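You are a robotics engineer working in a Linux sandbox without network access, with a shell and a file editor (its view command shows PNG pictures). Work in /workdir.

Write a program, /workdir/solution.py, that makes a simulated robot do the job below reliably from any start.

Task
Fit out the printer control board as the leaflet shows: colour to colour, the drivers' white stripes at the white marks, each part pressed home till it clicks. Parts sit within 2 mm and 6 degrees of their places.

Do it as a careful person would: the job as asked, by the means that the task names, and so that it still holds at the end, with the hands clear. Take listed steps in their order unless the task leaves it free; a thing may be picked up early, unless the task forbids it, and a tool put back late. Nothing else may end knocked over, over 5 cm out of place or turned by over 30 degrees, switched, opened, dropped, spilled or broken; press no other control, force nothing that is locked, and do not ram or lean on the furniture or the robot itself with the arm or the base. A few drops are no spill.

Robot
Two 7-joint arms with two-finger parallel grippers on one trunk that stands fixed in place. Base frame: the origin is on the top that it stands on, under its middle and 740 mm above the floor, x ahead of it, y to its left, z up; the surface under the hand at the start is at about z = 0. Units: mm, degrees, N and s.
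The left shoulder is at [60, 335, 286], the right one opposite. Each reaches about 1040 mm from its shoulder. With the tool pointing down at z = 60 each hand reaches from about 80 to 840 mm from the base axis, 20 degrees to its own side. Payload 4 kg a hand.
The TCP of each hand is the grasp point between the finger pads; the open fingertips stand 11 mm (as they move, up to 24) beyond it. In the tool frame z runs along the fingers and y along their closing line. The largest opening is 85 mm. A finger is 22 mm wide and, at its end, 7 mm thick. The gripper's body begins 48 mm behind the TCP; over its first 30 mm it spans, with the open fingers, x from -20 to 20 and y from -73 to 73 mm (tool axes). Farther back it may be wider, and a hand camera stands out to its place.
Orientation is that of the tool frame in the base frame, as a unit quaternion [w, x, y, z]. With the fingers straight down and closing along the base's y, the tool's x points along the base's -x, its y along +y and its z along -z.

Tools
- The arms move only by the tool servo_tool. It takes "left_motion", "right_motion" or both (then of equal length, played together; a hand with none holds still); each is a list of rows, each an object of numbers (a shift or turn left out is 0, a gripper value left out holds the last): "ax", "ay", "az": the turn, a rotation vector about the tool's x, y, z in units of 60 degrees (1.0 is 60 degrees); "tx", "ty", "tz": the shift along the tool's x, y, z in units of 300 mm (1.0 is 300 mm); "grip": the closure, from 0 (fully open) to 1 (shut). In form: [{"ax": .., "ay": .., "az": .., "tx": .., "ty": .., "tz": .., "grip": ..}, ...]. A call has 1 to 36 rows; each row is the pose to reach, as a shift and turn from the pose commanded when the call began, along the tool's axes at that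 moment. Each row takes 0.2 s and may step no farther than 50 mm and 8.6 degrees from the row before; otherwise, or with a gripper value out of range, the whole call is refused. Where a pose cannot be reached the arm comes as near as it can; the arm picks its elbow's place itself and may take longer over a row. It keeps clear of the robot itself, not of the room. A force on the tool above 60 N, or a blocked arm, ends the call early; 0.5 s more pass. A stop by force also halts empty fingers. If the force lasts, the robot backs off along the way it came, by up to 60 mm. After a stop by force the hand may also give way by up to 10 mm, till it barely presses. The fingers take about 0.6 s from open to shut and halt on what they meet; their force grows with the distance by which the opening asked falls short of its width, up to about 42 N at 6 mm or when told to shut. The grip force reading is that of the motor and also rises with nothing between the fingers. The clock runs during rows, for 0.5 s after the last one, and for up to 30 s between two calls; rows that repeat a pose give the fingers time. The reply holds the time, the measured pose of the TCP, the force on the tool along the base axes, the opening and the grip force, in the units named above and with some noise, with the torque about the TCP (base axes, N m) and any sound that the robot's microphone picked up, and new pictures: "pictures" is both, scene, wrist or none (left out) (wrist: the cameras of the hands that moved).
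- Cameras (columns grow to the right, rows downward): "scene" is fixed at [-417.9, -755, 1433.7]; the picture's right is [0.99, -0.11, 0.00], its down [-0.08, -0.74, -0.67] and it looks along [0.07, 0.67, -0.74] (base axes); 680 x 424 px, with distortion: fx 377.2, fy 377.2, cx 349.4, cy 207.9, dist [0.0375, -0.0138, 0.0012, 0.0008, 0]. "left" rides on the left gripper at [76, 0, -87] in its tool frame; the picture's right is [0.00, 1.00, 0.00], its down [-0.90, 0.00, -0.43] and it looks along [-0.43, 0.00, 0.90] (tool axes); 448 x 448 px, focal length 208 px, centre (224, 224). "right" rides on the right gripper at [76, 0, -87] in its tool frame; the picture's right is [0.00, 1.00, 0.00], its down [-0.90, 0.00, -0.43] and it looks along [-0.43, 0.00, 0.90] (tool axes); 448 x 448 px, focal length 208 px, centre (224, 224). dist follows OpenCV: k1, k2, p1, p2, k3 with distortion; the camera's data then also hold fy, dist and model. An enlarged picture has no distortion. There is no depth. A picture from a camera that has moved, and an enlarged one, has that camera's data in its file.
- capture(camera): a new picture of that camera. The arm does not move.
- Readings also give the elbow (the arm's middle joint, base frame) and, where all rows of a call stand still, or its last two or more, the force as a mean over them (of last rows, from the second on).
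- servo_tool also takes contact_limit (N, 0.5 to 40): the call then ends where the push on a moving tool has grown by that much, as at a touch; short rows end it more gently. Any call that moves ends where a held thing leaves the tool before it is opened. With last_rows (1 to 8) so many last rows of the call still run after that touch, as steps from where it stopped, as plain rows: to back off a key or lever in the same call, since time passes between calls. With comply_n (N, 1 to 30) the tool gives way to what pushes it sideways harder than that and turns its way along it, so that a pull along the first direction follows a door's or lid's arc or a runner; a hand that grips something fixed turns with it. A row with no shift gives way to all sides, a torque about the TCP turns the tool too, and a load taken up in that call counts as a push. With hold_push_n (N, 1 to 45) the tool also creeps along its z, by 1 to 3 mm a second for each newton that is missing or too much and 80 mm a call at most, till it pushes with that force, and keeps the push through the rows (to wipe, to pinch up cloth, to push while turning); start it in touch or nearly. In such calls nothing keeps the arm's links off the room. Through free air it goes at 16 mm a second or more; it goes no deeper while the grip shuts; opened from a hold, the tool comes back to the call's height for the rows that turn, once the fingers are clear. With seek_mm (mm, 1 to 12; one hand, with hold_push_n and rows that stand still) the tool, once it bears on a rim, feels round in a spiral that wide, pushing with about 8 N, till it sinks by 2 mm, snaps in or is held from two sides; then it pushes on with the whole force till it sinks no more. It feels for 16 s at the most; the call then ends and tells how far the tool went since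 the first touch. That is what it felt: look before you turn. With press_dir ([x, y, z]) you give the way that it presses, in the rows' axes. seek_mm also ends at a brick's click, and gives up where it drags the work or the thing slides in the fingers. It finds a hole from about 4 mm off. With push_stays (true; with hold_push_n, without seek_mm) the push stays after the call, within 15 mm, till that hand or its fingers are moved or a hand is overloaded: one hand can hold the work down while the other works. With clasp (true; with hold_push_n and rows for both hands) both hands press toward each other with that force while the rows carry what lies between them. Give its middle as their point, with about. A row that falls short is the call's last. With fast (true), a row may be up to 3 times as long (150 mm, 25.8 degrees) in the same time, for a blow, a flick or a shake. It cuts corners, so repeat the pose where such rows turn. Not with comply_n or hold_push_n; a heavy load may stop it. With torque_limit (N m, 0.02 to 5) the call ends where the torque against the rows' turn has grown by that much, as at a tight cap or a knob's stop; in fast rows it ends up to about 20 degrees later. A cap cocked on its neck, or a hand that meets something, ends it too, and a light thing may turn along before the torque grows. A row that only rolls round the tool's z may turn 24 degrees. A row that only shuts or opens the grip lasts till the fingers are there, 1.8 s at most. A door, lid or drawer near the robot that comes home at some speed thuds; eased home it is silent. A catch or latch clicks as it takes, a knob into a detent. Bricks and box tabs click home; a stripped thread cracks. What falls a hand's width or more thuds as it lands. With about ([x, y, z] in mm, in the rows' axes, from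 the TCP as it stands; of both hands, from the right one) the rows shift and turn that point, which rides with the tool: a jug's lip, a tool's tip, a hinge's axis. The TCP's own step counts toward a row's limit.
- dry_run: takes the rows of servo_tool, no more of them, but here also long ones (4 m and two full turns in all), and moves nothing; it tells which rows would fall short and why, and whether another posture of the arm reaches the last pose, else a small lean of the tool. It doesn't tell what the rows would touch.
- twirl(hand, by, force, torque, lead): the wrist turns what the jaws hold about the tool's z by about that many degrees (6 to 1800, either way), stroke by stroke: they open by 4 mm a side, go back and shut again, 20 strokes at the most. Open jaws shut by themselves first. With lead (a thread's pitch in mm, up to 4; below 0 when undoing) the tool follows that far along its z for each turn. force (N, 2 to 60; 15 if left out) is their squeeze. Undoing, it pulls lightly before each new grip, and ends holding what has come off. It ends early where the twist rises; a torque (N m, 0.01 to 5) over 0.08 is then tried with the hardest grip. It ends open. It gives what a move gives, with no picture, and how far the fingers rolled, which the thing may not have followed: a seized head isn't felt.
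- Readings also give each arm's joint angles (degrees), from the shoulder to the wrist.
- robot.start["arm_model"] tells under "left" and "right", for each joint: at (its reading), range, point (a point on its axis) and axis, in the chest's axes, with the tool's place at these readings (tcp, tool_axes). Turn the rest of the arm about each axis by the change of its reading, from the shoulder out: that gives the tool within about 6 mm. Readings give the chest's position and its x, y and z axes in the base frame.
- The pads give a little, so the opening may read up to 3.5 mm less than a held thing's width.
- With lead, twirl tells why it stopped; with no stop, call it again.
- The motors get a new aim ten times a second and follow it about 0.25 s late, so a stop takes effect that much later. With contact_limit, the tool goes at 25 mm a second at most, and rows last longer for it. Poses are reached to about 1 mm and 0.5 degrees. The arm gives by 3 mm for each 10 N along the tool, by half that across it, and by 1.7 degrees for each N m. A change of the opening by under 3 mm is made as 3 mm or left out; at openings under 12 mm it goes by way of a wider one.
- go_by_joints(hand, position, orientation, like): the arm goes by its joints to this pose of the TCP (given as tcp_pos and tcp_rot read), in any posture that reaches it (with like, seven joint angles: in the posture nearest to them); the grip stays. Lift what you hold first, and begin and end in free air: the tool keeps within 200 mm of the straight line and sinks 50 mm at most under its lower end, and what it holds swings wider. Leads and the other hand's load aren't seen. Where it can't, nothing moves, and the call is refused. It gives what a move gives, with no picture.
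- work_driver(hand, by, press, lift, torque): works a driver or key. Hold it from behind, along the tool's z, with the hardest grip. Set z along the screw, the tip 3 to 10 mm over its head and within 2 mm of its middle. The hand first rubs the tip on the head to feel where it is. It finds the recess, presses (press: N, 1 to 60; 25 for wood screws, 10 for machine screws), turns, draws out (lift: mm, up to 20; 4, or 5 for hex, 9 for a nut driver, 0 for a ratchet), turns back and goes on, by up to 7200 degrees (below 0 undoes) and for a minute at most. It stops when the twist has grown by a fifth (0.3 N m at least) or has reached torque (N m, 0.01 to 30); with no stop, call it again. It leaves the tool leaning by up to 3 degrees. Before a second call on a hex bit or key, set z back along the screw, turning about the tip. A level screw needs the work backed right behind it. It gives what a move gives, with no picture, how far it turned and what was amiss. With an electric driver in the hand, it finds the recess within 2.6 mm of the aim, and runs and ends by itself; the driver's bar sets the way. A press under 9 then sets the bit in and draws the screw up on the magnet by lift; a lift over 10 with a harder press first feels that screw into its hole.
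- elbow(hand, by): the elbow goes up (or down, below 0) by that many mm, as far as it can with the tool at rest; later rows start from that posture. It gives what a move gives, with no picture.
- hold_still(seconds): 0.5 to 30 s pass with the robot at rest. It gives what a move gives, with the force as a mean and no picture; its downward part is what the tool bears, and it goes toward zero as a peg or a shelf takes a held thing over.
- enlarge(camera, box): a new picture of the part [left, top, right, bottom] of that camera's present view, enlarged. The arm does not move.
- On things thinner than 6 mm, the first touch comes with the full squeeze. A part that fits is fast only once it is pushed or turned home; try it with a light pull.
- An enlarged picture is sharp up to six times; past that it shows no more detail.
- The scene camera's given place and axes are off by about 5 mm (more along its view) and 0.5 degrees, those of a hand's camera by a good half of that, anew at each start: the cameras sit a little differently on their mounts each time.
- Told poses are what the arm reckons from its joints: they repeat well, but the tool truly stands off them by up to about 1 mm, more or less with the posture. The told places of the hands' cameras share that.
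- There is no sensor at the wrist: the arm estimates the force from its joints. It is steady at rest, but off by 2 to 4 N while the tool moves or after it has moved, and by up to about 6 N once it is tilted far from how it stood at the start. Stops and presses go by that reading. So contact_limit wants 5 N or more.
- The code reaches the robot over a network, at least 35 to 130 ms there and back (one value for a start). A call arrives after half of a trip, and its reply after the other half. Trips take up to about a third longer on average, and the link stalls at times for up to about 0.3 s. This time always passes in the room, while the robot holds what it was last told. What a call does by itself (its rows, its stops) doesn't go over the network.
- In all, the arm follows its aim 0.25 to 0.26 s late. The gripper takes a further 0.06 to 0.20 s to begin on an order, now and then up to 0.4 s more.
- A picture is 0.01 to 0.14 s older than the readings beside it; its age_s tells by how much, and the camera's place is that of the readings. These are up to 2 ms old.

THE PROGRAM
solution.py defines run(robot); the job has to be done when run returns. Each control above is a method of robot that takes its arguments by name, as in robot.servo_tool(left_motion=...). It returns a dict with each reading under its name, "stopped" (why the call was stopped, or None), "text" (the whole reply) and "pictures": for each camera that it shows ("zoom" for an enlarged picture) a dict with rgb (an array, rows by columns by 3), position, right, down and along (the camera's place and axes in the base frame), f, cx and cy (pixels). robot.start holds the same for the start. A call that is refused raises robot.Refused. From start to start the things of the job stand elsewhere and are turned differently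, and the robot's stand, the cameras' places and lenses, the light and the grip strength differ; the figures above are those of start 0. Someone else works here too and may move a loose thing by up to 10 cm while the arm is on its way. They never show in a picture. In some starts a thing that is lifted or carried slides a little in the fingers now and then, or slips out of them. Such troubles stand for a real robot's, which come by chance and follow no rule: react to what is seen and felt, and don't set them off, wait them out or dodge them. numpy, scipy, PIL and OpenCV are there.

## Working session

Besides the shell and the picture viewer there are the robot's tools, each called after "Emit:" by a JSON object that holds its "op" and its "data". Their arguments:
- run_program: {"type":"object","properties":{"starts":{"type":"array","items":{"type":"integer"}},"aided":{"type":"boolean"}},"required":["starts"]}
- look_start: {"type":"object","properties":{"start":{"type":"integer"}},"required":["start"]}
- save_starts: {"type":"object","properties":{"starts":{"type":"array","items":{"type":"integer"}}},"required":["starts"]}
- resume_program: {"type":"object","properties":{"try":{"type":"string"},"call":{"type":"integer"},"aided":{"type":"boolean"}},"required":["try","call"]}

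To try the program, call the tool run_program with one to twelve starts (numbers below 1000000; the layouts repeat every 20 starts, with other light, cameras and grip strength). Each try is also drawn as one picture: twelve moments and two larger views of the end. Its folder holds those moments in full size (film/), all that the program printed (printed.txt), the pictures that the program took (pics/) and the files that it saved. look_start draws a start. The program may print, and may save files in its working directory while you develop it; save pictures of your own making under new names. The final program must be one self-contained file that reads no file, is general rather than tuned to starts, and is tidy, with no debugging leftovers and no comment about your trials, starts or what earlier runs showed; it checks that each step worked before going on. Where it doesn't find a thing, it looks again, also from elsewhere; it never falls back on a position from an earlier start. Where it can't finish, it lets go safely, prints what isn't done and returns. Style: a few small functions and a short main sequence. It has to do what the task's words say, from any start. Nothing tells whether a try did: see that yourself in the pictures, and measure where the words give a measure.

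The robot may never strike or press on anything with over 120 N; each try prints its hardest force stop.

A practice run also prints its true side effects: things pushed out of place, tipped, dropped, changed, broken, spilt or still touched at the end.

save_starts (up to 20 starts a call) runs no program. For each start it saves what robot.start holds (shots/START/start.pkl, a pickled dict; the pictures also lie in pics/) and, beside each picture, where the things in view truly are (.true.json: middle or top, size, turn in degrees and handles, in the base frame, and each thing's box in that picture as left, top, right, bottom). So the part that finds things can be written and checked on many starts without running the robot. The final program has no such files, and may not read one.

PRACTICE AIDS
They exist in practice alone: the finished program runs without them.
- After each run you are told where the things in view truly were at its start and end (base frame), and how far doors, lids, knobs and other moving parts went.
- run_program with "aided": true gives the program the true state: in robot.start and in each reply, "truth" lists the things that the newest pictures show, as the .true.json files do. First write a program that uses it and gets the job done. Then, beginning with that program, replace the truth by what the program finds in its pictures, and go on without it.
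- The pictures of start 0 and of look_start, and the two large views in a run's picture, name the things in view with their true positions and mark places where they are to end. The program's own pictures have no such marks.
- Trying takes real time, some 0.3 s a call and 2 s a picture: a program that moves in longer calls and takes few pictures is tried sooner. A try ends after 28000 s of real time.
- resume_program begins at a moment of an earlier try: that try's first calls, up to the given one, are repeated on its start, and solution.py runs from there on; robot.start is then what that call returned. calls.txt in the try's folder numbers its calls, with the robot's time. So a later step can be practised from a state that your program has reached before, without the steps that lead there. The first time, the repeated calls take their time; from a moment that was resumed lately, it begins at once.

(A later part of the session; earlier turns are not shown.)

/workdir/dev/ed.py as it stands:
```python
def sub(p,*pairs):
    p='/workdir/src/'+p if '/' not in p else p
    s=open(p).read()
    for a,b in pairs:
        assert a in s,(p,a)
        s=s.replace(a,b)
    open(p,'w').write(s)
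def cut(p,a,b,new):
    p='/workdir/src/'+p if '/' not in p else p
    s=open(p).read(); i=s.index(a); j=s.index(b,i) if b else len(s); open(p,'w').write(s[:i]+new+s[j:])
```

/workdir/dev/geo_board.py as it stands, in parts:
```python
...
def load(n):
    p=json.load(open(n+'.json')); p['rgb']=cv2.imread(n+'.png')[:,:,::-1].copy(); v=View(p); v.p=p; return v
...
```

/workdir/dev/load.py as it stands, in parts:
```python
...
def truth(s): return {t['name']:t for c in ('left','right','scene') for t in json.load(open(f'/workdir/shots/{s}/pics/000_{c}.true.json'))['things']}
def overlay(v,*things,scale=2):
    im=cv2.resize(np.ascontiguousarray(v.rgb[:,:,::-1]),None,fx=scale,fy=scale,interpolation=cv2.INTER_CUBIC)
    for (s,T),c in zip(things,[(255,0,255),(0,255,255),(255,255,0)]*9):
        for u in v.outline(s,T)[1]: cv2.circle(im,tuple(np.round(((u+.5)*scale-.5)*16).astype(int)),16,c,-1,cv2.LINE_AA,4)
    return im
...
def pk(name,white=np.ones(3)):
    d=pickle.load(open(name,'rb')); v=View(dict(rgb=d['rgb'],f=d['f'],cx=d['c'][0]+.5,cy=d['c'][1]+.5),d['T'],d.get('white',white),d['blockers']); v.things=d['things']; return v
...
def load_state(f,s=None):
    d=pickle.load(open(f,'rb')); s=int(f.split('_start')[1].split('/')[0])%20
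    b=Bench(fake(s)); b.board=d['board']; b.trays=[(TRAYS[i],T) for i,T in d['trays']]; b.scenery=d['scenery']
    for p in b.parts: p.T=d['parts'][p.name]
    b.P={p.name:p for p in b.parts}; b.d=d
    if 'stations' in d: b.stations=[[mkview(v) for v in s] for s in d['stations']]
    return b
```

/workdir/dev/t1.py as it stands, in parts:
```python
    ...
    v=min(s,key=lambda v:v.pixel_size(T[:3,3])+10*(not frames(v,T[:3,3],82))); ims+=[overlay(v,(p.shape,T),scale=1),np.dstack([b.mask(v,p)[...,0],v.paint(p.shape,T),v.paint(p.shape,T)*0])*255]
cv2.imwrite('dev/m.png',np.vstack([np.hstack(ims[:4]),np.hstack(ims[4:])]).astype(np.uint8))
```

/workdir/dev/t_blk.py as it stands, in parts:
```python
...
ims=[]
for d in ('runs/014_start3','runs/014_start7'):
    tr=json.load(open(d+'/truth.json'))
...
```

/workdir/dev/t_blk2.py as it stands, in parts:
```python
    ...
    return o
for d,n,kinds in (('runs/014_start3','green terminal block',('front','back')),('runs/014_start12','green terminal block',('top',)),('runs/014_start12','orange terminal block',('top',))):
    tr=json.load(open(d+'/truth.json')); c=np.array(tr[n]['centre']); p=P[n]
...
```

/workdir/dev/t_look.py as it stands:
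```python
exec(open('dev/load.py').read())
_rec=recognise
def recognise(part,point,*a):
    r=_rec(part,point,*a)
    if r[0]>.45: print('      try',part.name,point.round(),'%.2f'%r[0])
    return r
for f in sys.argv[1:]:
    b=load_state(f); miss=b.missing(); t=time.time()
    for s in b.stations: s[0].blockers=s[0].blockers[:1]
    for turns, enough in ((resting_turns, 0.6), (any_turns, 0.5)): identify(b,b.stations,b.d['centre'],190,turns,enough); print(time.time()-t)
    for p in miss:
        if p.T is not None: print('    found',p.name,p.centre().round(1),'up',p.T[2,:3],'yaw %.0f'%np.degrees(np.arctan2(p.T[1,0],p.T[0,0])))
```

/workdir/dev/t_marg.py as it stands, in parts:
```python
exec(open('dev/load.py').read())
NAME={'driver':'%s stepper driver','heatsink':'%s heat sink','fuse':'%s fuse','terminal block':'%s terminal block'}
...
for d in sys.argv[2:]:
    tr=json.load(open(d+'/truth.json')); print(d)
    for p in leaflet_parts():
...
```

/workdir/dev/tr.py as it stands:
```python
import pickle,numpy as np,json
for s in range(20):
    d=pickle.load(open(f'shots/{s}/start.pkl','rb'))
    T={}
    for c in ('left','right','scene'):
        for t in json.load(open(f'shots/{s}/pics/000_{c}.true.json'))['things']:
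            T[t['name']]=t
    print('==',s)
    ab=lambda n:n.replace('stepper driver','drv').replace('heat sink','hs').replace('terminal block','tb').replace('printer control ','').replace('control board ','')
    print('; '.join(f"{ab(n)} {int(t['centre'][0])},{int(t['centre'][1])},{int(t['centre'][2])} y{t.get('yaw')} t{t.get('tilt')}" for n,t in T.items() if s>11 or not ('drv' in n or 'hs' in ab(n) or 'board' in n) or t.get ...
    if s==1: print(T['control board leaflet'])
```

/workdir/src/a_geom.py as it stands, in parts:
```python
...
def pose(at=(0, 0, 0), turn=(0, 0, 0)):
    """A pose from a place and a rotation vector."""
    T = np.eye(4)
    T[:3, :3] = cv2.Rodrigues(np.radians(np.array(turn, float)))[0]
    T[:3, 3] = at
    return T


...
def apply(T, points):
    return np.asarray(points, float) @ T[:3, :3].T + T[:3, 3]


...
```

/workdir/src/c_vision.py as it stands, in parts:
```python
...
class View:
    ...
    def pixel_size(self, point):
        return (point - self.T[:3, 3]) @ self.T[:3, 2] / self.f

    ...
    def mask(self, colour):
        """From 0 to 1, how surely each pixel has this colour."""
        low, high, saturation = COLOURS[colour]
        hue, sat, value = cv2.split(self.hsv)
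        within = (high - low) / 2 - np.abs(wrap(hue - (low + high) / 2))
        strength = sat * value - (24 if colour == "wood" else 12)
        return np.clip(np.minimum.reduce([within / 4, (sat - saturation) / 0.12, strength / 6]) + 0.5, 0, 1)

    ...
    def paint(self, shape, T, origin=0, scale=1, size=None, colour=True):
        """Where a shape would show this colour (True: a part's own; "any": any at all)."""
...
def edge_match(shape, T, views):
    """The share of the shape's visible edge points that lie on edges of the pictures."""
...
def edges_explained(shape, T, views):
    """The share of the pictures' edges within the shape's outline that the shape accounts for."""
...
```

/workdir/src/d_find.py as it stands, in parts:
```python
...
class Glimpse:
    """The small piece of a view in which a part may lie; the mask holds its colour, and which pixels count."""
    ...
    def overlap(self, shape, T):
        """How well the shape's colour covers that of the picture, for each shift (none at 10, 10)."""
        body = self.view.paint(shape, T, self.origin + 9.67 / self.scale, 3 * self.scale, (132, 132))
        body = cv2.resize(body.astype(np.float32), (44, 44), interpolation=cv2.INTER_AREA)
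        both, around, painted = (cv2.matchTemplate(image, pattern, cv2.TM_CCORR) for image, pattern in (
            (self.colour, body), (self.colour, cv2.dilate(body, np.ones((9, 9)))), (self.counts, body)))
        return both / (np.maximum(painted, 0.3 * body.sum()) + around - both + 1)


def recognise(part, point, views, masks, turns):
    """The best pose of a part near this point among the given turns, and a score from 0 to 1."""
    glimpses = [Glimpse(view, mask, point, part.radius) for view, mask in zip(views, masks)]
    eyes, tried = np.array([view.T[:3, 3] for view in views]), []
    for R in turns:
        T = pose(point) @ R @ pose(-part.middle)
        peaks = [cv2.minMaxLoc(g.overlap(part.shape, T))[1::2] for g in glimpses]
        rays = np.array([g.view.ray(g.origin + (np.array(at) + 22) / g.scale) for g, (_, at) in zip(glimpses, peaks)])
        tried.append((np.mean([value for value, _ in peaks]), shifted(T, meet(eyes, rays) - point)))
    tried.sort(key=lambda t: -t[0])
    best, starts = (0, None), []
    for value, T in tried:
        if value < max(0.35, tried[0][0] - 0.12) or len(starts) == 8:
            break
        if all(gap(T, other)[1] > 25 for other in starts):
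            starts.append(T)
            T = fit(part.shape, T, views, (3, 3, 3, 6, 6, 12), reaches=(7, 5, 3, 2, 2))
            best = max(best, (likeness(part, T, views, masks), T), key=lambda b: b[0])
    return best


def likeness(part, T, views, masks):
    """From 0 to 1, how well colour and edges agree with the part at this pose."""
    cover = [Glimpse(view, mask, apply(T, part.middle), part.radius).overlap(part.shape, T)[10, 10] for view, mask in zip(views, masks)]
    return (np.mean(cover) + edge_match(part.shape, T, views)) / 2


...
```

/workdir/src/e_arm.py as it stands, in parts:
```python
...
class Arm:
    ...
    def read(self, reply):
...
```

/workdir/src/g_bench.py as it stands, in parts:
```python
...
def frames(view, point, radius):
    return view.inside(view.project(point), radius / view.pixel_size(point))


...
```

View /workdir/runs/015_start20/film.png

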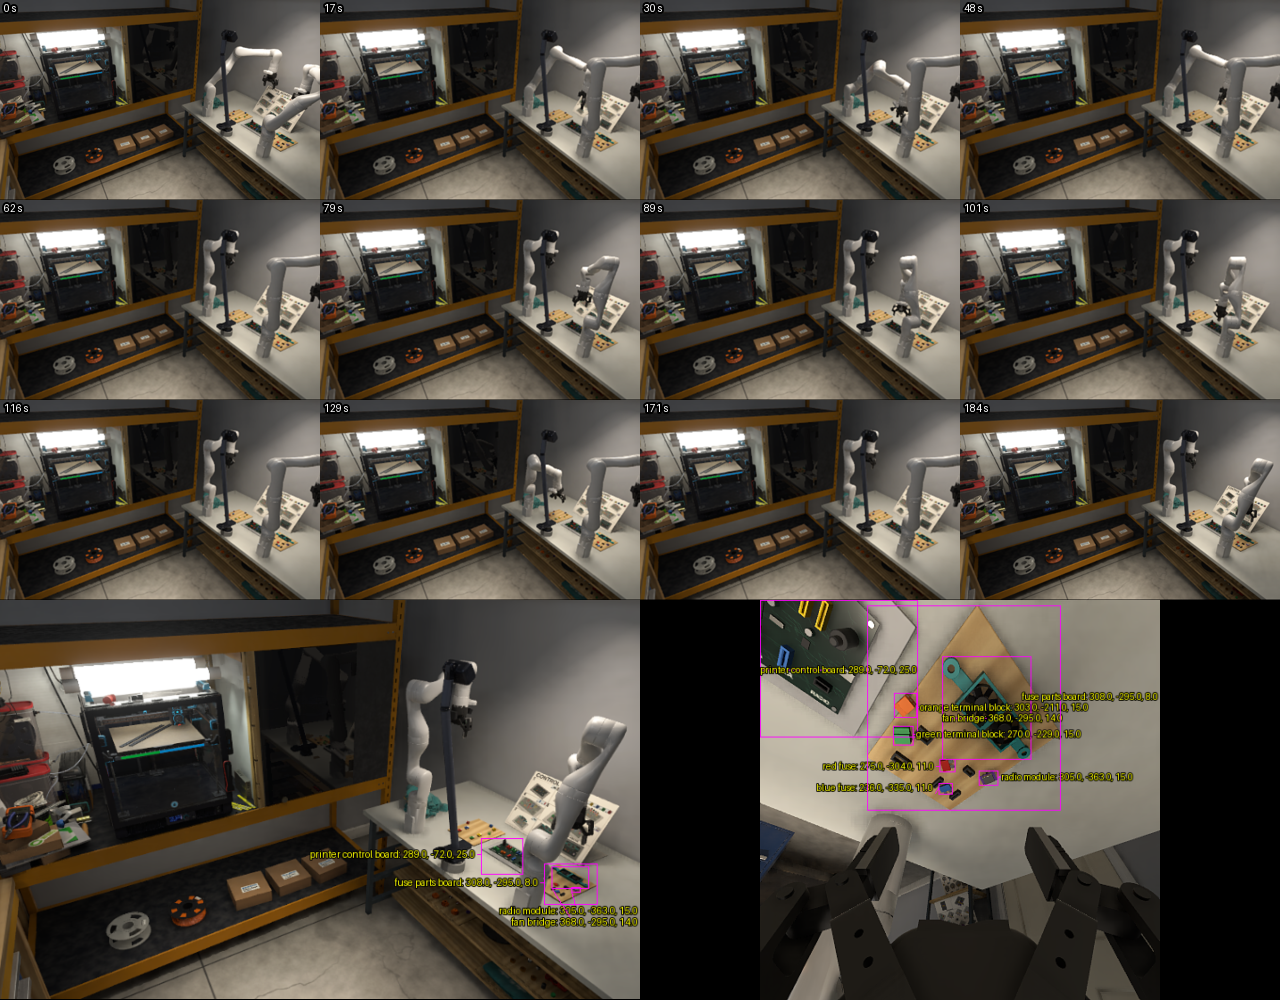

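```bash
cd /workdir && cat runs/015_start20/log.txt; tail -3 runs/015_start20/calls.txt; python3 dev/tr.py | cut -c1-900 | head -60
```

```text
  swing right [-33. 250. 450. 180.] True [-41.  38. -84.  91.  38.  85. 135.]
  sight left 0.79 [294.96 -73.45   0.   -88.79]
  sight left 0.76 [288.   -66.67   0.   -88.81]
  sight left 0.78 [286.17 -76.73   0.   -88.81]
  sight left 0.77 [284.01 -71.34   0.   -88.79]
  sight left 0.78 [295.21 -72.88   0.   -88.82]
PLAY FAILED left [314.   -70.1  230.    -0.57  -0.     0.23  -0.  ] [313.9  -67.4  195.3   -1.15  -0.23  -0.12  -0.  ] [  95.9   78.3  118.8   93.1  -75.5  117.4 -175.3]  0.96, -0.281, -0.002] | right_wrist_force: [-1.0, 0.0, -1.7] | right_wrist_torque: [0.07, -0.15, 0.06] | right_grip_width: 85.3 | right_grip_force: 0.0 | right_joint angles: [-32.5, -8.1, 1.5, 87.6, 0.1, 100.7, 1.3] | right_elbow: [7.0, -303.1, 702.0] | left joints allow a turn about the tool's z of: [360.0, 0.0] | chest position: [-0.2, 0.1, 285.7] | chest axes: [[1.0, 0.0, 0.0], [0.0, 1.0, 0.0], [0.0, 0.0, 1.0]]
  swing left [-58. 480. 260. 149.] True [  97.   89.  113.  100.  -85.  113. -176.]
sag left -0.15 [ 0.02 -3.96 -5.21]
  swing left [ 10. 250. 450. 180.] True [56. 37. -2. 98.  2. 45. 30.]
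  swing right [ 47. 344. 260.  43.] True [-32.  -8.   2.  88.   0. 101.   1.]
  sight right 0.76 [286.73 -73.47   0.   -88.41]
  sight right 0.79 [290.47 -72.02   0.   -88.43]
  sight right 0.75 [289.2  -74.42   0.   -88.41]
  sight right 0.76 [287.97 -71.11   0.   -88.49]
  sight right 0.75 [286.66 -73.78   0.   -88.47]
sag right -0.55 [-1.41  1.62 -1.59]
  swing right [-33. 250. 450. 180.] True [ 42.  27.  -4. 119.   2.  34.  45.]
  swing left [-31. 330. 260. 227.] True [-11.  -8.   0.  87.   0. 100.   1.]
      try red driver [236. 197.  14.] 0.74
      try green driver [266. -31.   6.] 0.48
      try blue driver [280. 199.   6.] 0.77
      try yellow driver [282. 119.  14.] 0.78
      try red heatsink [324. 233.  14.] 0.68
      try green heatsink [340. 107.  14.] 0.66
      try green heatsink [266. -31.   6.] 0.47
      try blue heatsink [400. 155.  14.] 0.69
      try yellow heatsink [282. 119.  14.] 0.50
      try yellow heatsink [388. 121.  14.] 0.69
      try blue fuse [402. 155.  14.] 0.46
      try green terminal block [266. -31.   6.] 0.48
      try green terminal block [270.   1.  14.] 0.49
identify resting_turns [308. 159.  12.] [10, 10] 21s
    found red driver [233.  197.9  13. ] up [-0. -0.  1.] yaw -88
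    found blue driver [282.9 199.2  13. ] up [0. 0. 1.] yaw -88
    found yellow driver [284.9 119.3  13. ] up [0. 0. 1.] yaw -89
    found red heatsink [326.2 234.4  14. ] up [ 0. -0.  1.] yaw -61
    found green heatsink [340.2 107.6  14. ] up [0. 0. 1.] yaw -50
    found blue heatsink [403.1 154.2  14. ] up [0. 0. 1.] yaw -83
    found yellow heatsink [387.9 121.8  14. ] up [ 0. -0.  1.] yaw 1
      try green driver [266. -31.   6.] 0.49
      try green terminal block [266. -31.   6.] 0.46
      try green terminal block [270.   1.  14.] 0.47
identify any_turns [308. 159.  12.] [10, 10] 54s
  swing left [ 10. 250. 450. 180.] True [ -52.  -36.  -70.  136.  -40.   44. -174.]
  swing right [  2. 330. 260. 123.] True [-30.  -8.   3.  88.   1. 100.   1.]
      try red fuse [ 272. -303.   14.] 0.72
      try blue fuse [ 238. -333.   14.] 0.77
      try green terminal block [ 268. -227.   14.] 0.67
      try orange terminal block [ 302. -211.   14.] 0.72
      try purple radio module [ 312. -369.   14.] 0.60
identify resting_turns [ 308. -295.   12.] [9, 7] 13s
    found red fuse [ 274.  -303.7   10.5] up [-1.  0.  0.] yaw -134
    found blue fuse [ 235.2 -335.2   10.5] up [-1. -0. -0.] yaw -107
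    found green terminal block [ 269.2 -228.8   14.5] up [0. 1. 0.] yaw -46
    found orange terminal block [ 301.9 -210.9   14.5] up [-0.  1. -0.] yaw 80
    found purple radio module [ 304.5 -362.7   14.9] up [-0. -0.  1.] yaw -108
      try teal fan bridge [ 368. -289.    6.] 0.51
identify any_turns [ 308. -295.   12.] [9, 7] 34s
    found teal fan bridge [ 367.1 -297.4   14. ] up [-0.  0. -1.] yaw -90
elbow left [-122.  -89.  286.  -52.  -37.  -70.   58.  -85.   39. -176.] [297. 325. 704.  97.  89. 119. 136.  14. 117. 142.]
elbow right [   5. -508.  606.  -41.   -8.  -84.   88.  -46.   26. -176.] [245. -57. 704.  96.  40.  76. 124.  38. 101. 135.]
131 183.9 s enlarge
132 184.0 s enlarge
133 184.1 s enlarge
== 0
red drv 233,198,13 y-89.0 t0; green drv 235,118,13 y-89.0 t0; blue drv 283,199,13 y-89.0 t0; yellow drv 285,119,13 y-89.0 t0; red fuse 275,-304,11 y-28.0 t90; blue fuse 236,-335,11 y-109.0 t90; green tb 270,-229,15 y-47.0 t90; orange tb 303,-211,15 y80.0 t90; radio module 305,-363,15 y-108.0 t0; fan bridge 368,-295,14 y-90.0 t0
== 1
red drv 233,95,13 y-90.0 t0; green drv 233,15,13 y-90.0 t0; blue drv 283,95,13 y-90.0 t0; yellow drv 283,15,13 y-90.0 t0; red fuse 200,-393,11 y-179.0 t90; blue fuse 238,-455,19 y-90.0 t0; green tb 201,-319,15 y-35.0 t90; orange tb 254,-314,15 y-107.0 t90; radio module 290,-435,17 y-90.0 t0; fan bridge 368,-395,14 y-90.0 t0
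{'name': 'control board leaflet', 'centre': [553.0, -125.0, 133.0], 'size': [420.0, 193.0, 265.0], 'yaw': -86.0, 'tilt': 0, 'foot_top_z': [0.0, 265.0], 'box': [527, 199, 659, 335]}
== 2
red drv 235,93,13 y-88.0 t0; green drv 238,13,13 y-88.0 t0; blue drv 285,95,13 y-88.0 t0; yellow drv 288,15,13 y-88.0 t0; red fuse 298,-394,11 y166.0 t90; blue fuse 328,-345,11 y-17.0 t90; green tb 242,-323,15 y-7.0 t90; orange tb 242,-379,15 y-147.0 t90; radio module 290,-435,17 y-90.0 t0; fan bridge 368,-395,14 y-90.0 t0
== 3
red drv 224,50,13 y-91.0 t0; green drv 223,-30,13 y-91.0 t0; blue drv 274,49,13 y-91.0 t0; yellow drv 273,-31,13 y-91.0 t0; red fuse 212,-449,11 y-128.0 t90; blue fuse 321,-482,11 y-142.0 t90; green tb 228,-341,10 y-179.0 t180; orange tb 281,-368,15 y-76.0 t90; radio module 290,-485,17 y-90.0 t0; fan bridge 382,-501,14 y-85.0 t0
== 4
red drv 233,195,13 y-90.0 t0; green drv 233,115,13 y-90.0 t0; blue drv 283,195,13 y-90.0 t0; yellow drv 283,115,13 y-90.0 t0; red fuse 283,-219,11 y93.0 t90; blue fuse 323,-355,11 y35.0 t90; green tb 234,-334,15 y-166.0 t90; orange tb 269,-290,15 y17.0 t90; radio module 211,-370,15 y51.0 t0; fan bridge 368,-295,14 y-90.0 t0
== 5
red drv 233,295,13 y-90.0 t0; green drv 233,215,13 y-90.0 t0; blue drv 283,295,13 y-90.0 t0; yellow drv 283,215,13 y-90.0 t0; red fuse 286,-176,11 y-104.0 t90; blue fuse 322,-172,11 y-119.0 t90; green tb 255,-161,15 y-99.0 t90; orange tb 202,-130,15 y-120.0 t90; radio module 283,-252,15 y-69.0 t0; fan bridge 398,-181,14 y-100.0 t0
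== 6
green drv 237,218,13 y-90.0 t0; blue drv 288,298,13 y-90.0 t0; yellow drv 287,218,13 y-90.0 t0; red fuse 258,-221,11 y-14.0 t90; blue fuse 235,-269,11 y-55.0 t90; green tb 278,-208,15 y-161.0 t90; orange tb 220,-114,15 y39.0 t90; radio module 290,-274,15 y38.0 t0; fan bridge 374,-137,14 y10.0 t0
== 7
red drv 228,-4,13 y-87.0 t0; green drv 232,-84,13 y-87.0 t0; blue drv 277,-1,13 y-87.0 t0; yellow drv 282,-81,13 y-87.0 t0; red fuse 207,-491,11 y156.0 t90; blue fuse 238,-555,19 y-90.0 t0; green tb 302,-470,15 y-153.0 t90; orange tb 202,-440,15 y162.0 t90; radio module 295,-555,15 y124.0 t0; fan bridge 383,-571,14 y89.0 t0
== 8
red drv 233,295,13 y-90.0 t0; green drv 233,215,13 y-90.0 t0; blue drv 283,295,13 y-90.0 t0; yellow drv 283,215,13 y-90.0 t0; red fuse 240,-220,11 y-73.0 t90; blue fuse 328,-157,11 y42.0 t90; green tb 274,-203,15 y-76.0 t90; orange tb 277,-169,19 y-94.0 t0; radio module 268,-273,15 y34.0 t0; fan bridge 383,-248,14 y-105.0 t0
== 9
blue drv 275,305,13 y-93.0 t0; yellow drv 270,225,13 y-93.0 t0; red fuse 252,-191,11 y99.0 t90; blue fuse 395,-133,11 y-76.0 t90; green tb 204,-160,15 y31.0 t90; orange tb 292,-116,15 y-171.0 t90; radio module 290,-235,17 y-90.0 t0; fan bridge 372,-264,14 y118.0 t0
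== 10
red drv 233,295,13 y-90.0 t0; green drv 233,215,13 y-90.0 t0; blue drv 283,295,13 y-90.0 t0; yellow drv 283,215,13 y-90.0 t0; red fuse 291,-203,11 y-154.0 t90; blue fuse 347,-125,11 y-128.0 t90; green tb 209,-164,15 y89.0 t90; orange tb 207,-208,15 y154.0 t90; radio module 290,-235,17 y-90.0 t0; fan bridge 374,-239,14 y76.0 t0
== 11
red drv 233,295,13 y-90.0 t0; green drv 233,215,13 y-90.0 t0; blue drv 283,295,13 y-90.0 t0; yellow drv 283,215,13 y-90.0 t0; blue fuse 300,-272,11 y-106.0 t90; green tb 319,-168,15 y71.0 t90; orange tb 254,-164,15 y-140.0 t90; radio module 288,-231,17 y-93.0 t0; fan bridge 368,-195,14 y-93.0 t0
== 12
board 276,16,25 y-2.0 t0; blue drv 283,295,13 y-90.0 t0; yellow drv 283,215,13 y-90.0 t0; green hs 380,208,14 y-176.0 t0; blue hs 339,270,14 y-161.0 t0; yellow hs 396,265,14 y47.0 t0; red fuse 293,-111,11 y77.0 t90; blue fuse 231,-272,11 y-144.0 t90; green tb 301,-202,15 y-114.0 t90; orange tb 232,-177,15 y-137.0 t90; radio module 318,-264,15 y-26.0 t0; fan bridge 368,-195,14 y-90.0 t0; leaflet 600,-45,133 y-91.0 t0; fuse parts board 308,-195,8 y-90.0 t0; driver parts board 308,255,8 y-90.0 t0; teal t-shirt 225,577,44 yNone tNone
== 13
board 376,244,25 y-135.0 t0; red drv 515,468,13 y-135.0 t0; green drv 458,412,13 y-135.0 t0; blue drv 550,433,13 y-135.0 t0; yellow drv 494,376,13 y-135.0 t0; red hs 601,427,14 y-20.0 t0; green hs 629,409,14 y126.0 t0; blue hs 537,286,14 y-103.0 t0; yellow hs 612,378,14 y126.0 t0; red fuse 219,62,11 y-110.0 t90; blue fuse 152,61,11 y-36.0 t90; green tb 233,156,15 y71.0 t90; orange tb 174,159,15 y-88.0 t90; radio module 180,53,17 y-135.0 t0; fan bridge 282,33,14 y58.0 t0; driver parts board 540,387,8 y-135.0 t0
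== 14
board 290,-143,25 y-17.0 t0; red hs 406,113,14 y-122.0 t0; green hs 324,51,14 y116.0 t0; blue hs 398,65,14 y-86.0 t0; yellow hs 402,182,14 y69.0 t0; red fuse 281,-355,11 y130.0 t90; blue fuse 323,-290,11 y102.0 t90; orange tb 289,-279,15 y-106.0 t90; radio module 290,-385,17 y-90.0 t0; fan bridge 368,-345,14 y-90.0 t0; leaflet 568,-137,133 y-99.0 t0; fuse parts board 308,-345,8 y-90.0 t0; driver parts board 308,105,8 y-90.0 t0
== 15
board 277,-276,25 y-96.0 t0; red drv 226,-5,13 y-90.0 t0; green drv 226,-85,13 y-90.0 t0; blue drv 276,-5,13 y-90.0 t0; yellow drv 276,-85,13 y-90.0 t0; red hs 372,-32,14 y99.0 t0; green hs 367,-122,14 y92.0 t0; blue hs 333,-107,14 y-53.0 t0; yellow hs 339,-74,14 y-97.0 t0; red fuse 221,-482,11 y-87.0 t90; blue fuse 209,-549,11 y-5.0 t90; green tb 203,-455,15 y-14.0 t90; orange tb 257,-507,15 y-161.0 t90; radio module 306,-536,15 y-130.0 t0; fan bridge 368,-495,14 y-90.0 t0; fuse parts board 308,-495,8 y-90.0 t0
== 16
board 284,-274,25 y-97.0 t0; red drv 241,24,13 y-102.0 t0; green drv 225,-54,13 y-102.0 t0; blue drv 290,14,13 y-102.0 t0; yellow drv 274,-64,13 y-102.0 t0; red hs 355,-63,14 y-43.0 t0; green hs 361,28,14 y-150.0 t0; blue hs 346,-9,14 y81.0 t0; yellow hs 359,-120,14 y-121.0 t0; red fuse 261,-481,11 y87.0 t90; blue fuse 324,-558,11 y177.0 t90; green tb 233,-450,19 y-90.0 t0; orange tb 318,-431,15 y64.0 t90; radio module 290,-535,17 y-90.0 t0; fan bridge 368,-495,14 y-90.0 t0; driver parts board 306,-30,8 y-102.0 t0
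== 17
board 291,34,25 y-87.0 t0; red drv 240,309,13 y-94.0 t0; green drv 234,229,13 y-94.0 t0; blue drv 290,305,13 y-94.0 t0; yellow drv 284,226,13 y-94.0 t0; red hs 323,305,14 y-98.0 t0; green hs 408,331,14 y65.0 t0; blue hs 356,334,14 y-7.0 t0; yellow hs 377,268,14 y36.0 t0; green tb 199,-169,15 y-2.0 t90; orange tb 247,-230,15 y-109.0 t90; radio module 290,-235,17 y-90.0 t0; fan bridge 387,-184,14 y-47.0 t0; leaflet 585,45,133 y-90.0 t0; fuse parts board 308,-195,8 y-90.0 t0; driver parts board 312,264,8 y-94.0 t0
== 18
board 278,-216,25 y-93.0 t0; red drv 233,45,13 y-90.0 t0; green drv 233,-35,13 y-90.0 t0; blue drv 283,45,13 y-90.0 t0; yellow drv 283,-35,13 y-90.0 t0; red hs 316,72,14 y-93.0 t0; green hs 385,83,14 y19.0 t0; blue hs 403,-69,14 y47.0 t0; yellow hs 214,79,14 y96.0 t0; red fuse 204,-401,11 y-176.0 t90; blue fuse 208,-487,11 y-159.0 t90; green tb 268,-410,15 y43.0 t90; orange tb 288,-362,15 y168.0 t90; radio module 270,-520,15 y-28.0 t0; fan bridge 355,-478,14 y65.0 t0; driver parts board 308,5,8 y-90.0 t0
== 19
board 277,-168,25 y-92.0 t0; red drv 233,95,13 y-90.0 t0; green drv 233,15,13 y-90.0 t0; blue drv 283,95,13 y-90.0 t0; yellow drv 283,15,13 y-90.0 t0; red hs 405,104,14 y-167.0 t0; green hs 354,1,14 y83.0 t0; blue hs 355,56,14 y63.0 t0; yellow hs 234,129,14 y-63.0 t0; red fuse 198,-356,11 y-170.0 t90; blue fuse 324,-335,11 y-79.0 t90; green tb 244,-313,15 y1.0 t90; orange tb 269,-368,15 y26.0 t90; radio module 290,-435,17 y-90.0 t0; fan bridge 361,-433,14 y-93.0 t0; fuse parts board 308,-395,8 y-90.0 t0
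```

```bash
cd /workdir && python3 - <<'E'
exec(open('dev/ed.py').read())
sub('d_find.py',("    return (np.mean(cover) + edge_match(part.shape, T, views)) / 2","    return (np.mean(cover) + edge_match(part.shape, T, views) + edges_explained(part.shape, T, views)) / 3"),
("max(0.35, tried[0][0] - 0.12)","max(0.28, tried[0][0] - 0.12)"))
E
sed -i 's/r\[0\]>.45/r[0]>.35/' dev/t_look.py
time python3 dev/t_look.py runs/015_start2*/*look.pkl
```

```text
      try red driver [326. 235.  14.] 0.37
      try red driver [236. 199.  14.] 0.82
      try green driver [340. 107.  14.] 0.41
      try green driver [236. 119.  14.] 0.80
      try green driver [268. -21.  22.] 0.38
      try blue driver [402. 153.  14.] 0.40
      try blue driver [280. 199.   6.] 0.84
      try yellow driver [282. 119.  14.] 0.85
      try yellow driver [388. 121.  14.] 0.39
      try yellow driver [282. 199.  22.] 0.39
      try yellow driver [230. 197.  14.] 0.40
      try red heatsink [326. 235.  14.] 0.75
      try red heatsink [236. 199.  14.] 0.45
      try red heatsink [222. 191.  14.] 0.41
      try green heatsink [340. 107.  14.] 0.82
      try green heatsink [236. 121.  14.] 0.49
      try green heatsink [226. 109.  14.] 0.44
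      try blue heatsink [402. 153.  14.] 0.74
      try blue heatsink [280. 197.   6.] 0.47
      try yellow heatsink [282. 119.  14.] 0.57
      try yellow heatsink [386. 121.  14.] 0.67
      try yellow heatsink [358. 123.  38.] 0.41
      try yellow heatsink [264. 127.  38.] 0.37
      try red fuse [326. 235.  14.] 0.40
      try red fuse [236. 199.  14.] 0.39
      try blue fuse [402. 153.  14.] 0.40
      try blue fuse [280. 199.   6.] 0.38
      try green terminal block [236. 119.  14.] 0.40
28.798530101776123
36.24769306182861
    found red driver [233.  197.9  13. ] up [-0. -0.  1.] yaw -88
    found green driver [234.9 118.   13. ] up [-0.  0.  1.] yaw -89
    found blue driver [282.9 199.2  13. ] up [0. 0. 1.] yaw -88
    found yellow driver [284.9 119.3  13. ] up [0. 0. 1.] yaw -89
    found red heatsink [326.2 234.4  14. ] up [ 0. -0.  1.] yaw -61
    found green heatsink [340.2 107.6  14. ] up [0. 0. 1.] yaw -50
    found blue heatsink [403.1 154.2  14. ] up [-0. -0.  1.] yaw 97
    found yellow heatsink [387.9 121.8  14. ] up [-0.  0.  1.] yaw 1
      try green driver [ 268. -227.   14.] 0.47
      try green driver [ 282. -241.   30.] 0.39
      try green driver [ 250. -219.    6.] 0.42
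      try red fuse [ 272. -303.   14.] 0.77
      try blue fuse [ 238. -333.   14.] 0.79
      try blue fuse [ 220. -325.    6.] 0.41
      try green terminal block [ 268. -227.   14.] 0.71
      try green terminal block [ 284. -243.   38.] 0.41
      try green terminal block [ 248. -217.    6.] 0.35
      try orange terminal block [ 300. -211.   14.] 0.74
      try orange terminal block [ 316. -223.   30.] 0.39
      try purple radio module [ 312. -367.   14.] 0.60
      try purple radio module [ 290. -363.    6.] 0.44
      try teal fan bridge [ 366. -295.    6.] 0.50
13.294931411743164
      try teal fan bridge [ 366. -295.    6.] 0.50
30.368475914001465
    found red fuse [ 274.  -303.7   10.5] up [-1.  0.  0.] yaw -134
    found blue fuse [ 235.2 -335.2   10.5] up [-1. -0. -0.] yaw -107
    found green terminal block [ 269.2 -228.9   14.5] up [0. 1. 0.] yaw -46
    found orange terminal block [ 301.9 -210.9   14.5] up [-0.  1. -0.] yaw 80
    found purple radio module [ 304.5 -362.7   14.9] up [0. 0. 1.] yaw 72
      try red driver [376. 127.  14.] 0.41
      try red driver [232.  95.  14.] 0.74
      try red driver [368. 109.  30.] 0.42
      try green driver [318.  61.  14.] 0.40
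      try green driver [234.  13.  22.] 0.71
      try green driver [218.  25.   6.] 0.45
      try blue driver [394.  55.  14.] 0.36
      try blue driver [280.  95.  14.] 0.72
      try yellow driver [280.  15.  14.] 0.76
      try yellow driver [352.  77.  14.] 0.39
      try yellow driver [232.  15.  22.] 0.38
      try yellow driver [282.  93.  22.] 0.40
      try yellow driver [230.  97.  14.] 0.37
      try red heatsink [376. 127.  14.] 0.70
      try red heatsink [234.  95.  14.] 0.44
      try red heatsink [368. 113.  30.] 0.52
      try red heatsink [224. 107.   6.] 0.44
      try red heatsink [384. 141.   6.] 0.47
      try red heatsink [242.  81.  30.] 0.44
      try green heatsink [318.  61.  14.] 0.75
      try green heatsink [236.  13.  22.] 0.45
      try green heatsink [224.  23.   6.] 0.39
      try green heatsink [220.   7.  14.] 0.39
      try blue heatsink [394.  55.  14.] 0.75
      try blue heatsink [280.  99.   6.] 0.49
      try blue heatsink [284.  83.  30.] 0.50
      try yellow heatsink [280.  15.  14.] 0.55
      try yellow heatsink [352.  77.  14.] 0.70
      try red fuse [376. 127.  14.] 0.40
      try red fuse [232.  95.  14.] 0.40
      try red fuse [368. 109.  30.] 0.40
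      try blue fuse [394.  55.  14.] 0.44
      try blue fuse [280.  95.  14.] 0.43
      try green terminal block [318.  61.  14.] 0.37
      try green terminal block [234.  15.  22.] 0.37
29.659884452819824
30.743049144744873
    found red driver [233.3  96.1  13.1] up [0. 0. 1.] yaw -90
    found green driver [232.9  15.7  13.1] up [0. 0. 1.] yaw -91
    found blue driver [282.8  95.2  13. ] up [ 0. -0.  1.] yaw -90
    found yellow driver [282.9  15.7  13.1] up [0. 0. 1.] yaw -90
    found red heatsink [375.1 126.   14. ] up [-0. -0.  1.] yaw -108
    found green heatsink [319.5  62.2  14. ] up [-0. -0.  1.] yaw -153
    found blue heatsink [394.6  55.   14. ] up [-0. -0.  1.] yaw -74
    found yellow heatsink [352.7  76.1  14. ] up [-0. -0.  1.] yaw 98
      try red fuse [ 204. -393.   14.] 0.70
      try red fuse [ 224. -389.   38.] 0.57
      try blue fuse [ 238. -455.   22.] 0.67
      try blue fuse [ 220. -463.    6.] 0.48
      try green terminal block [ 200. -319.   14.] 0.67
      try green terminal block [ 222. -321.   38.] 0.50
      try orange terminal block [ 254. -315.   14.] 0.73
      try orange terminal block [ 238. -303.    6.] 0.46
      try orange terminal block [ 274. -317.   30.] 0.43
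      try purple radio module [ 292. -437.    6.] 0.71
      try teal fan bridge [ 368. -397.    6.] 0.53
8.772688388824463
      try teal fan bridge [ 368. -397.    6.] 0.53
12.917335748672485
    found red fuse [ 199.6 -393.1   10.5] up [-1. -0.  0.] yaw -27
    found blue fuse [ 237.8 -454.9   17.5] up [0. 0. 1.] yaw 88
    found green terminal block [ 201.1 -318.5   14.5] up [0. 1. 0.] yaw -36
    found orange terminal block [ 253.8 -313.9   14.5] up [0. 1. 0.] yaw -107
    found purple radio module [ 289.9 -435.    17.8] up [-0. -0.  1.] yaw 90
    found teal fan bridge [ 367.6 -394.9   14. ] up [-0. -0.  1.] yaw 90
real	1m51.276s
user	1m50.965s
sys	0m0.488s
```

```bash
cd /workdir && cat > dev/t_fan.py <<'E'
exec(open('dev/load.py').read())
ims=[]
def do(p,c,vs,ms):
    for rest in p.rests[:2]:
        sc,T=recognise(p,c,vs,ms,[pose(turn=(0,0,y))@rest for y in np.arange(0,360,min(12,250/p.radius))])
        if T is None: print('none'); continue
        cover=[Glimpse(v,m,apply(T,p.middle),p.radius).overlap(p.shape,T)[10,10] for v,m in zip(vs,ms)]
        print('%.2f'%sc,np.array(cover),'em %.2f ex %.2f'%(edge_match(p.shape,T,vs),edges_explained(p.shape,T,vs)),apply(T,p.middle),T[2,:3])
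        if rest is p.rests[0]:
            for v,m in zip(vs,ms):
                ims.append(cv2.resize(overlay(v,(p.shape,T)),(448,448),interpolation=cv2.INTER_AREA)); ims.append(np.dstack([m[...,0]*255,v.paint(p.shape,T)*255,m[...,0]*255]).astype(np.uint8))
for f in glob.glob('runs/015_start2*/002_look.pkl'):
    b=load_state(f); p=b.parts[-1]; c=np.array([368,-295-100*('21' in f),14.])
    vs=[min(z,key=lambda v: v.pixel_size(c)+10*(not frames(v,c,p.radius))) for z in b.stations]
    do(p,c,vs,[b.mask(v,p) for v in vs])
for d in ('runs/014_start3','runs/014_start7'):
    tr=json.load(open(d+'/truth.json')); c=np.array(tr['fan bridge']['centre'])
    Z=[[pk(f) for f in glob.glob(f'{d}/zoom0_{j}_*.pkl')] for j in range(2)]
    vs=[min(z,key=lambda v: v.pixel_size(c)+10*(not frames(v,c,p.radius))) for z in Z]
    do(p,c,vs,[np.dstack([v.mask(p.colour)*v.clear,v.clear]).astype(np.float32) for v in vs])
cv2.imwrite('dev/m.png',np.vstack([np.hstack(ims[i:i+4]) for i in range(0,len(ims),4)]))
E
python3 dev/t_fan.py
```

```text
0.54 [0.45 0.48] em 0.59 ex 0.55 [ 367.58 -394.86   14.72] [-0.    0.01  1.  ]
0.50 [0.47 0.49] em 0.59 ex 0.42 [ 367.55 -394.93   14.44] [-0.    0.01 -1.  ]
0.55 [0.48 0.49] em 0.64 ex 0.53 [ 367.01 -294.58   14.6 ] [ 0. -0.  1.]
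0.50 [0.49 0.5 ] em 0.61 ex 0.38 [ 367.07 -294.44   13.62] [ 0.01  0.01 -1.  ]
none
none
0.60 [0.49 0.53] em 0.71 ex 0.57 [ 382.7  -571.     13.75] [-0.   -0.01  1.  ]
0.56 [0.51 0.53] em 0.73 ex 0.44 [ 382.67 -571.08   13.09] [ 0.01 -0.01 -1.  ]
```

View /workdir/dev/m.png

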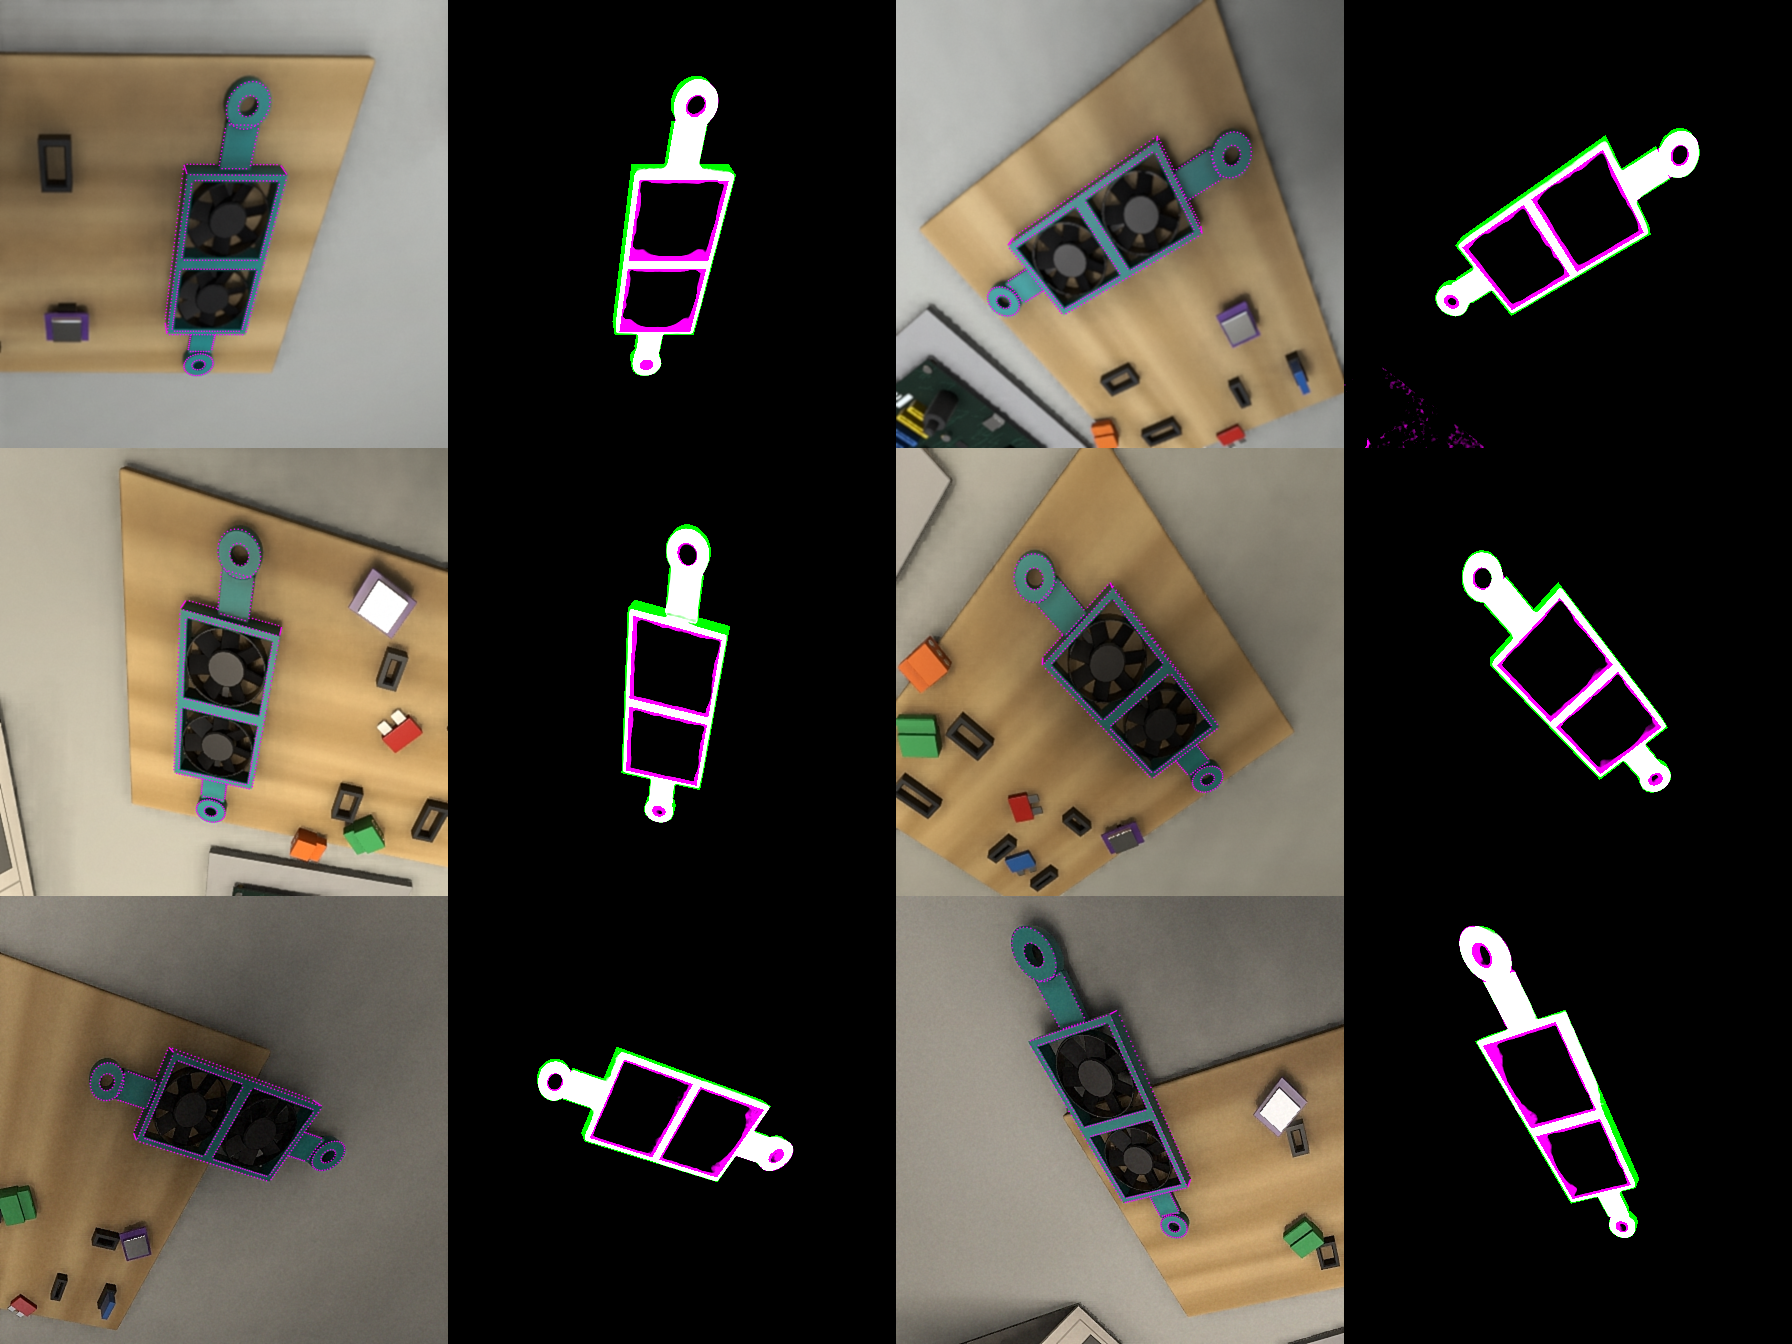

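```bash
cd /workdir && python3 - <<'E'
exec(open('dev/ed.py').read())
sub('d_find.py',("""            (self.colour, body), (self.colour, cv2.dilate(body, np.ones((9, 9)))), (self.counts, body)))
        return both / (np.maximum(painted, 0.3 * body.sum()) + around - both + 1)""",
"""            (self.colour, body), (self.colour ** 2, cv2.dilate(np.ceil(body), np.ones((9, 9)))), (self.counts, body ** 2)))
        return both / (np.maximum(painted, 0.3 * (body ** 2).sum()) + around - both + 1)"""),("max(0.28, tried[0][0] - 0.12)","max(0.35, tried[0][0] - 0.12)"))
E
python3 dev/t_fan.py; cat runs/014_start3/truth.json | python3 -c "import json,sys; print(json.load(sys.stdin)['fan bridge'])"; ls runs/014_start3 | head -50 | tr '\n' ' '
```

```text
0.62 [0.66 0.75] em 0.59 ex 0.55 [ 367.58 -394.86   14.72] [-0.    0.01  1.  ]
0.57 [0.68 0.75] em 0.59 ex 0.42 [ 367.55 -394.93   14.44] [-0.    0.01 -1.  ]
0.64 [0.73 0.78] em 0.64 ex 0.53 [ 367.01 -294.58   14.6 ] [ 0. -0.  1.]
0.58 [0.74 0.77] em 0.61 ex 0.38 [ 367.07 -294.44   13.62] [ 0.01  0.01 -1.  ]
none
0.31 [0.47 0.  ] em 0.44 ex 0.25 [ 373.53 -480.04   38.92] [-0.06 -0.02 -1.  ]
0.69 [0.77 0.79] em 0.71 ex 0.57 [ 382.7  -571.     13.75] [-0.   -0.01  1.  ]
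0.65 [0.78 0.77] em 0.73 ex 0.44 [ 382.67 -571.08   13.09] [ 0.01 -0.01 -1.  ]
{'name': 'fan bridge', 'centre': [382.0, -501.0, 14.0], 'size': [158.0, 44.0, 12.0], 'yaw': -85.0, 'tilt': 0, 'foot_top_z': [8.0, 20.0]}
calls.txt elb.pkl film film.png pics printed.txt solution.py tray0_0.pkl tray0_1.pkl tray1_0.pkl tray1_1.pkl truth.json wide_left0.pkl wide_left1.pkl wide_left2.pkl wide_left3.pkl wide_left4.pkl wide_right0.pkl wide_right1.pkl wide_right2.pkl wide_right3.pkl wide_right4.pkl zoom0_0_1.pkl zoom0_0_2.pkl zoom0_0_3.pkl zoom0_0_4.pkl zoom0_0_5.pkl zoom0_0_6.pkl zoom0_1_1.pkl zoom0_1_2.pkl zoom0_1_3.pkl zoom0_1_4.pkl zoom0_1_5.pkl zoom0_1_6.pkl zoom1_0_1.pkl zoom1_0_2.pkl zoom1_0_3.pkl zoom1_0_4.pkl zoom1_0_5.pkl zoom1_0_6.pkl zoom1_0_7.pkl zoom1_0_8.pkl zoom1_1_1.pkl zoom1_1_2.pkl zoom1_1_3.pkl zoom1_1_4.pkl zoom1_1_5.pkl zoom1_1_6.pkl zoom1_1_7.pkl 
```

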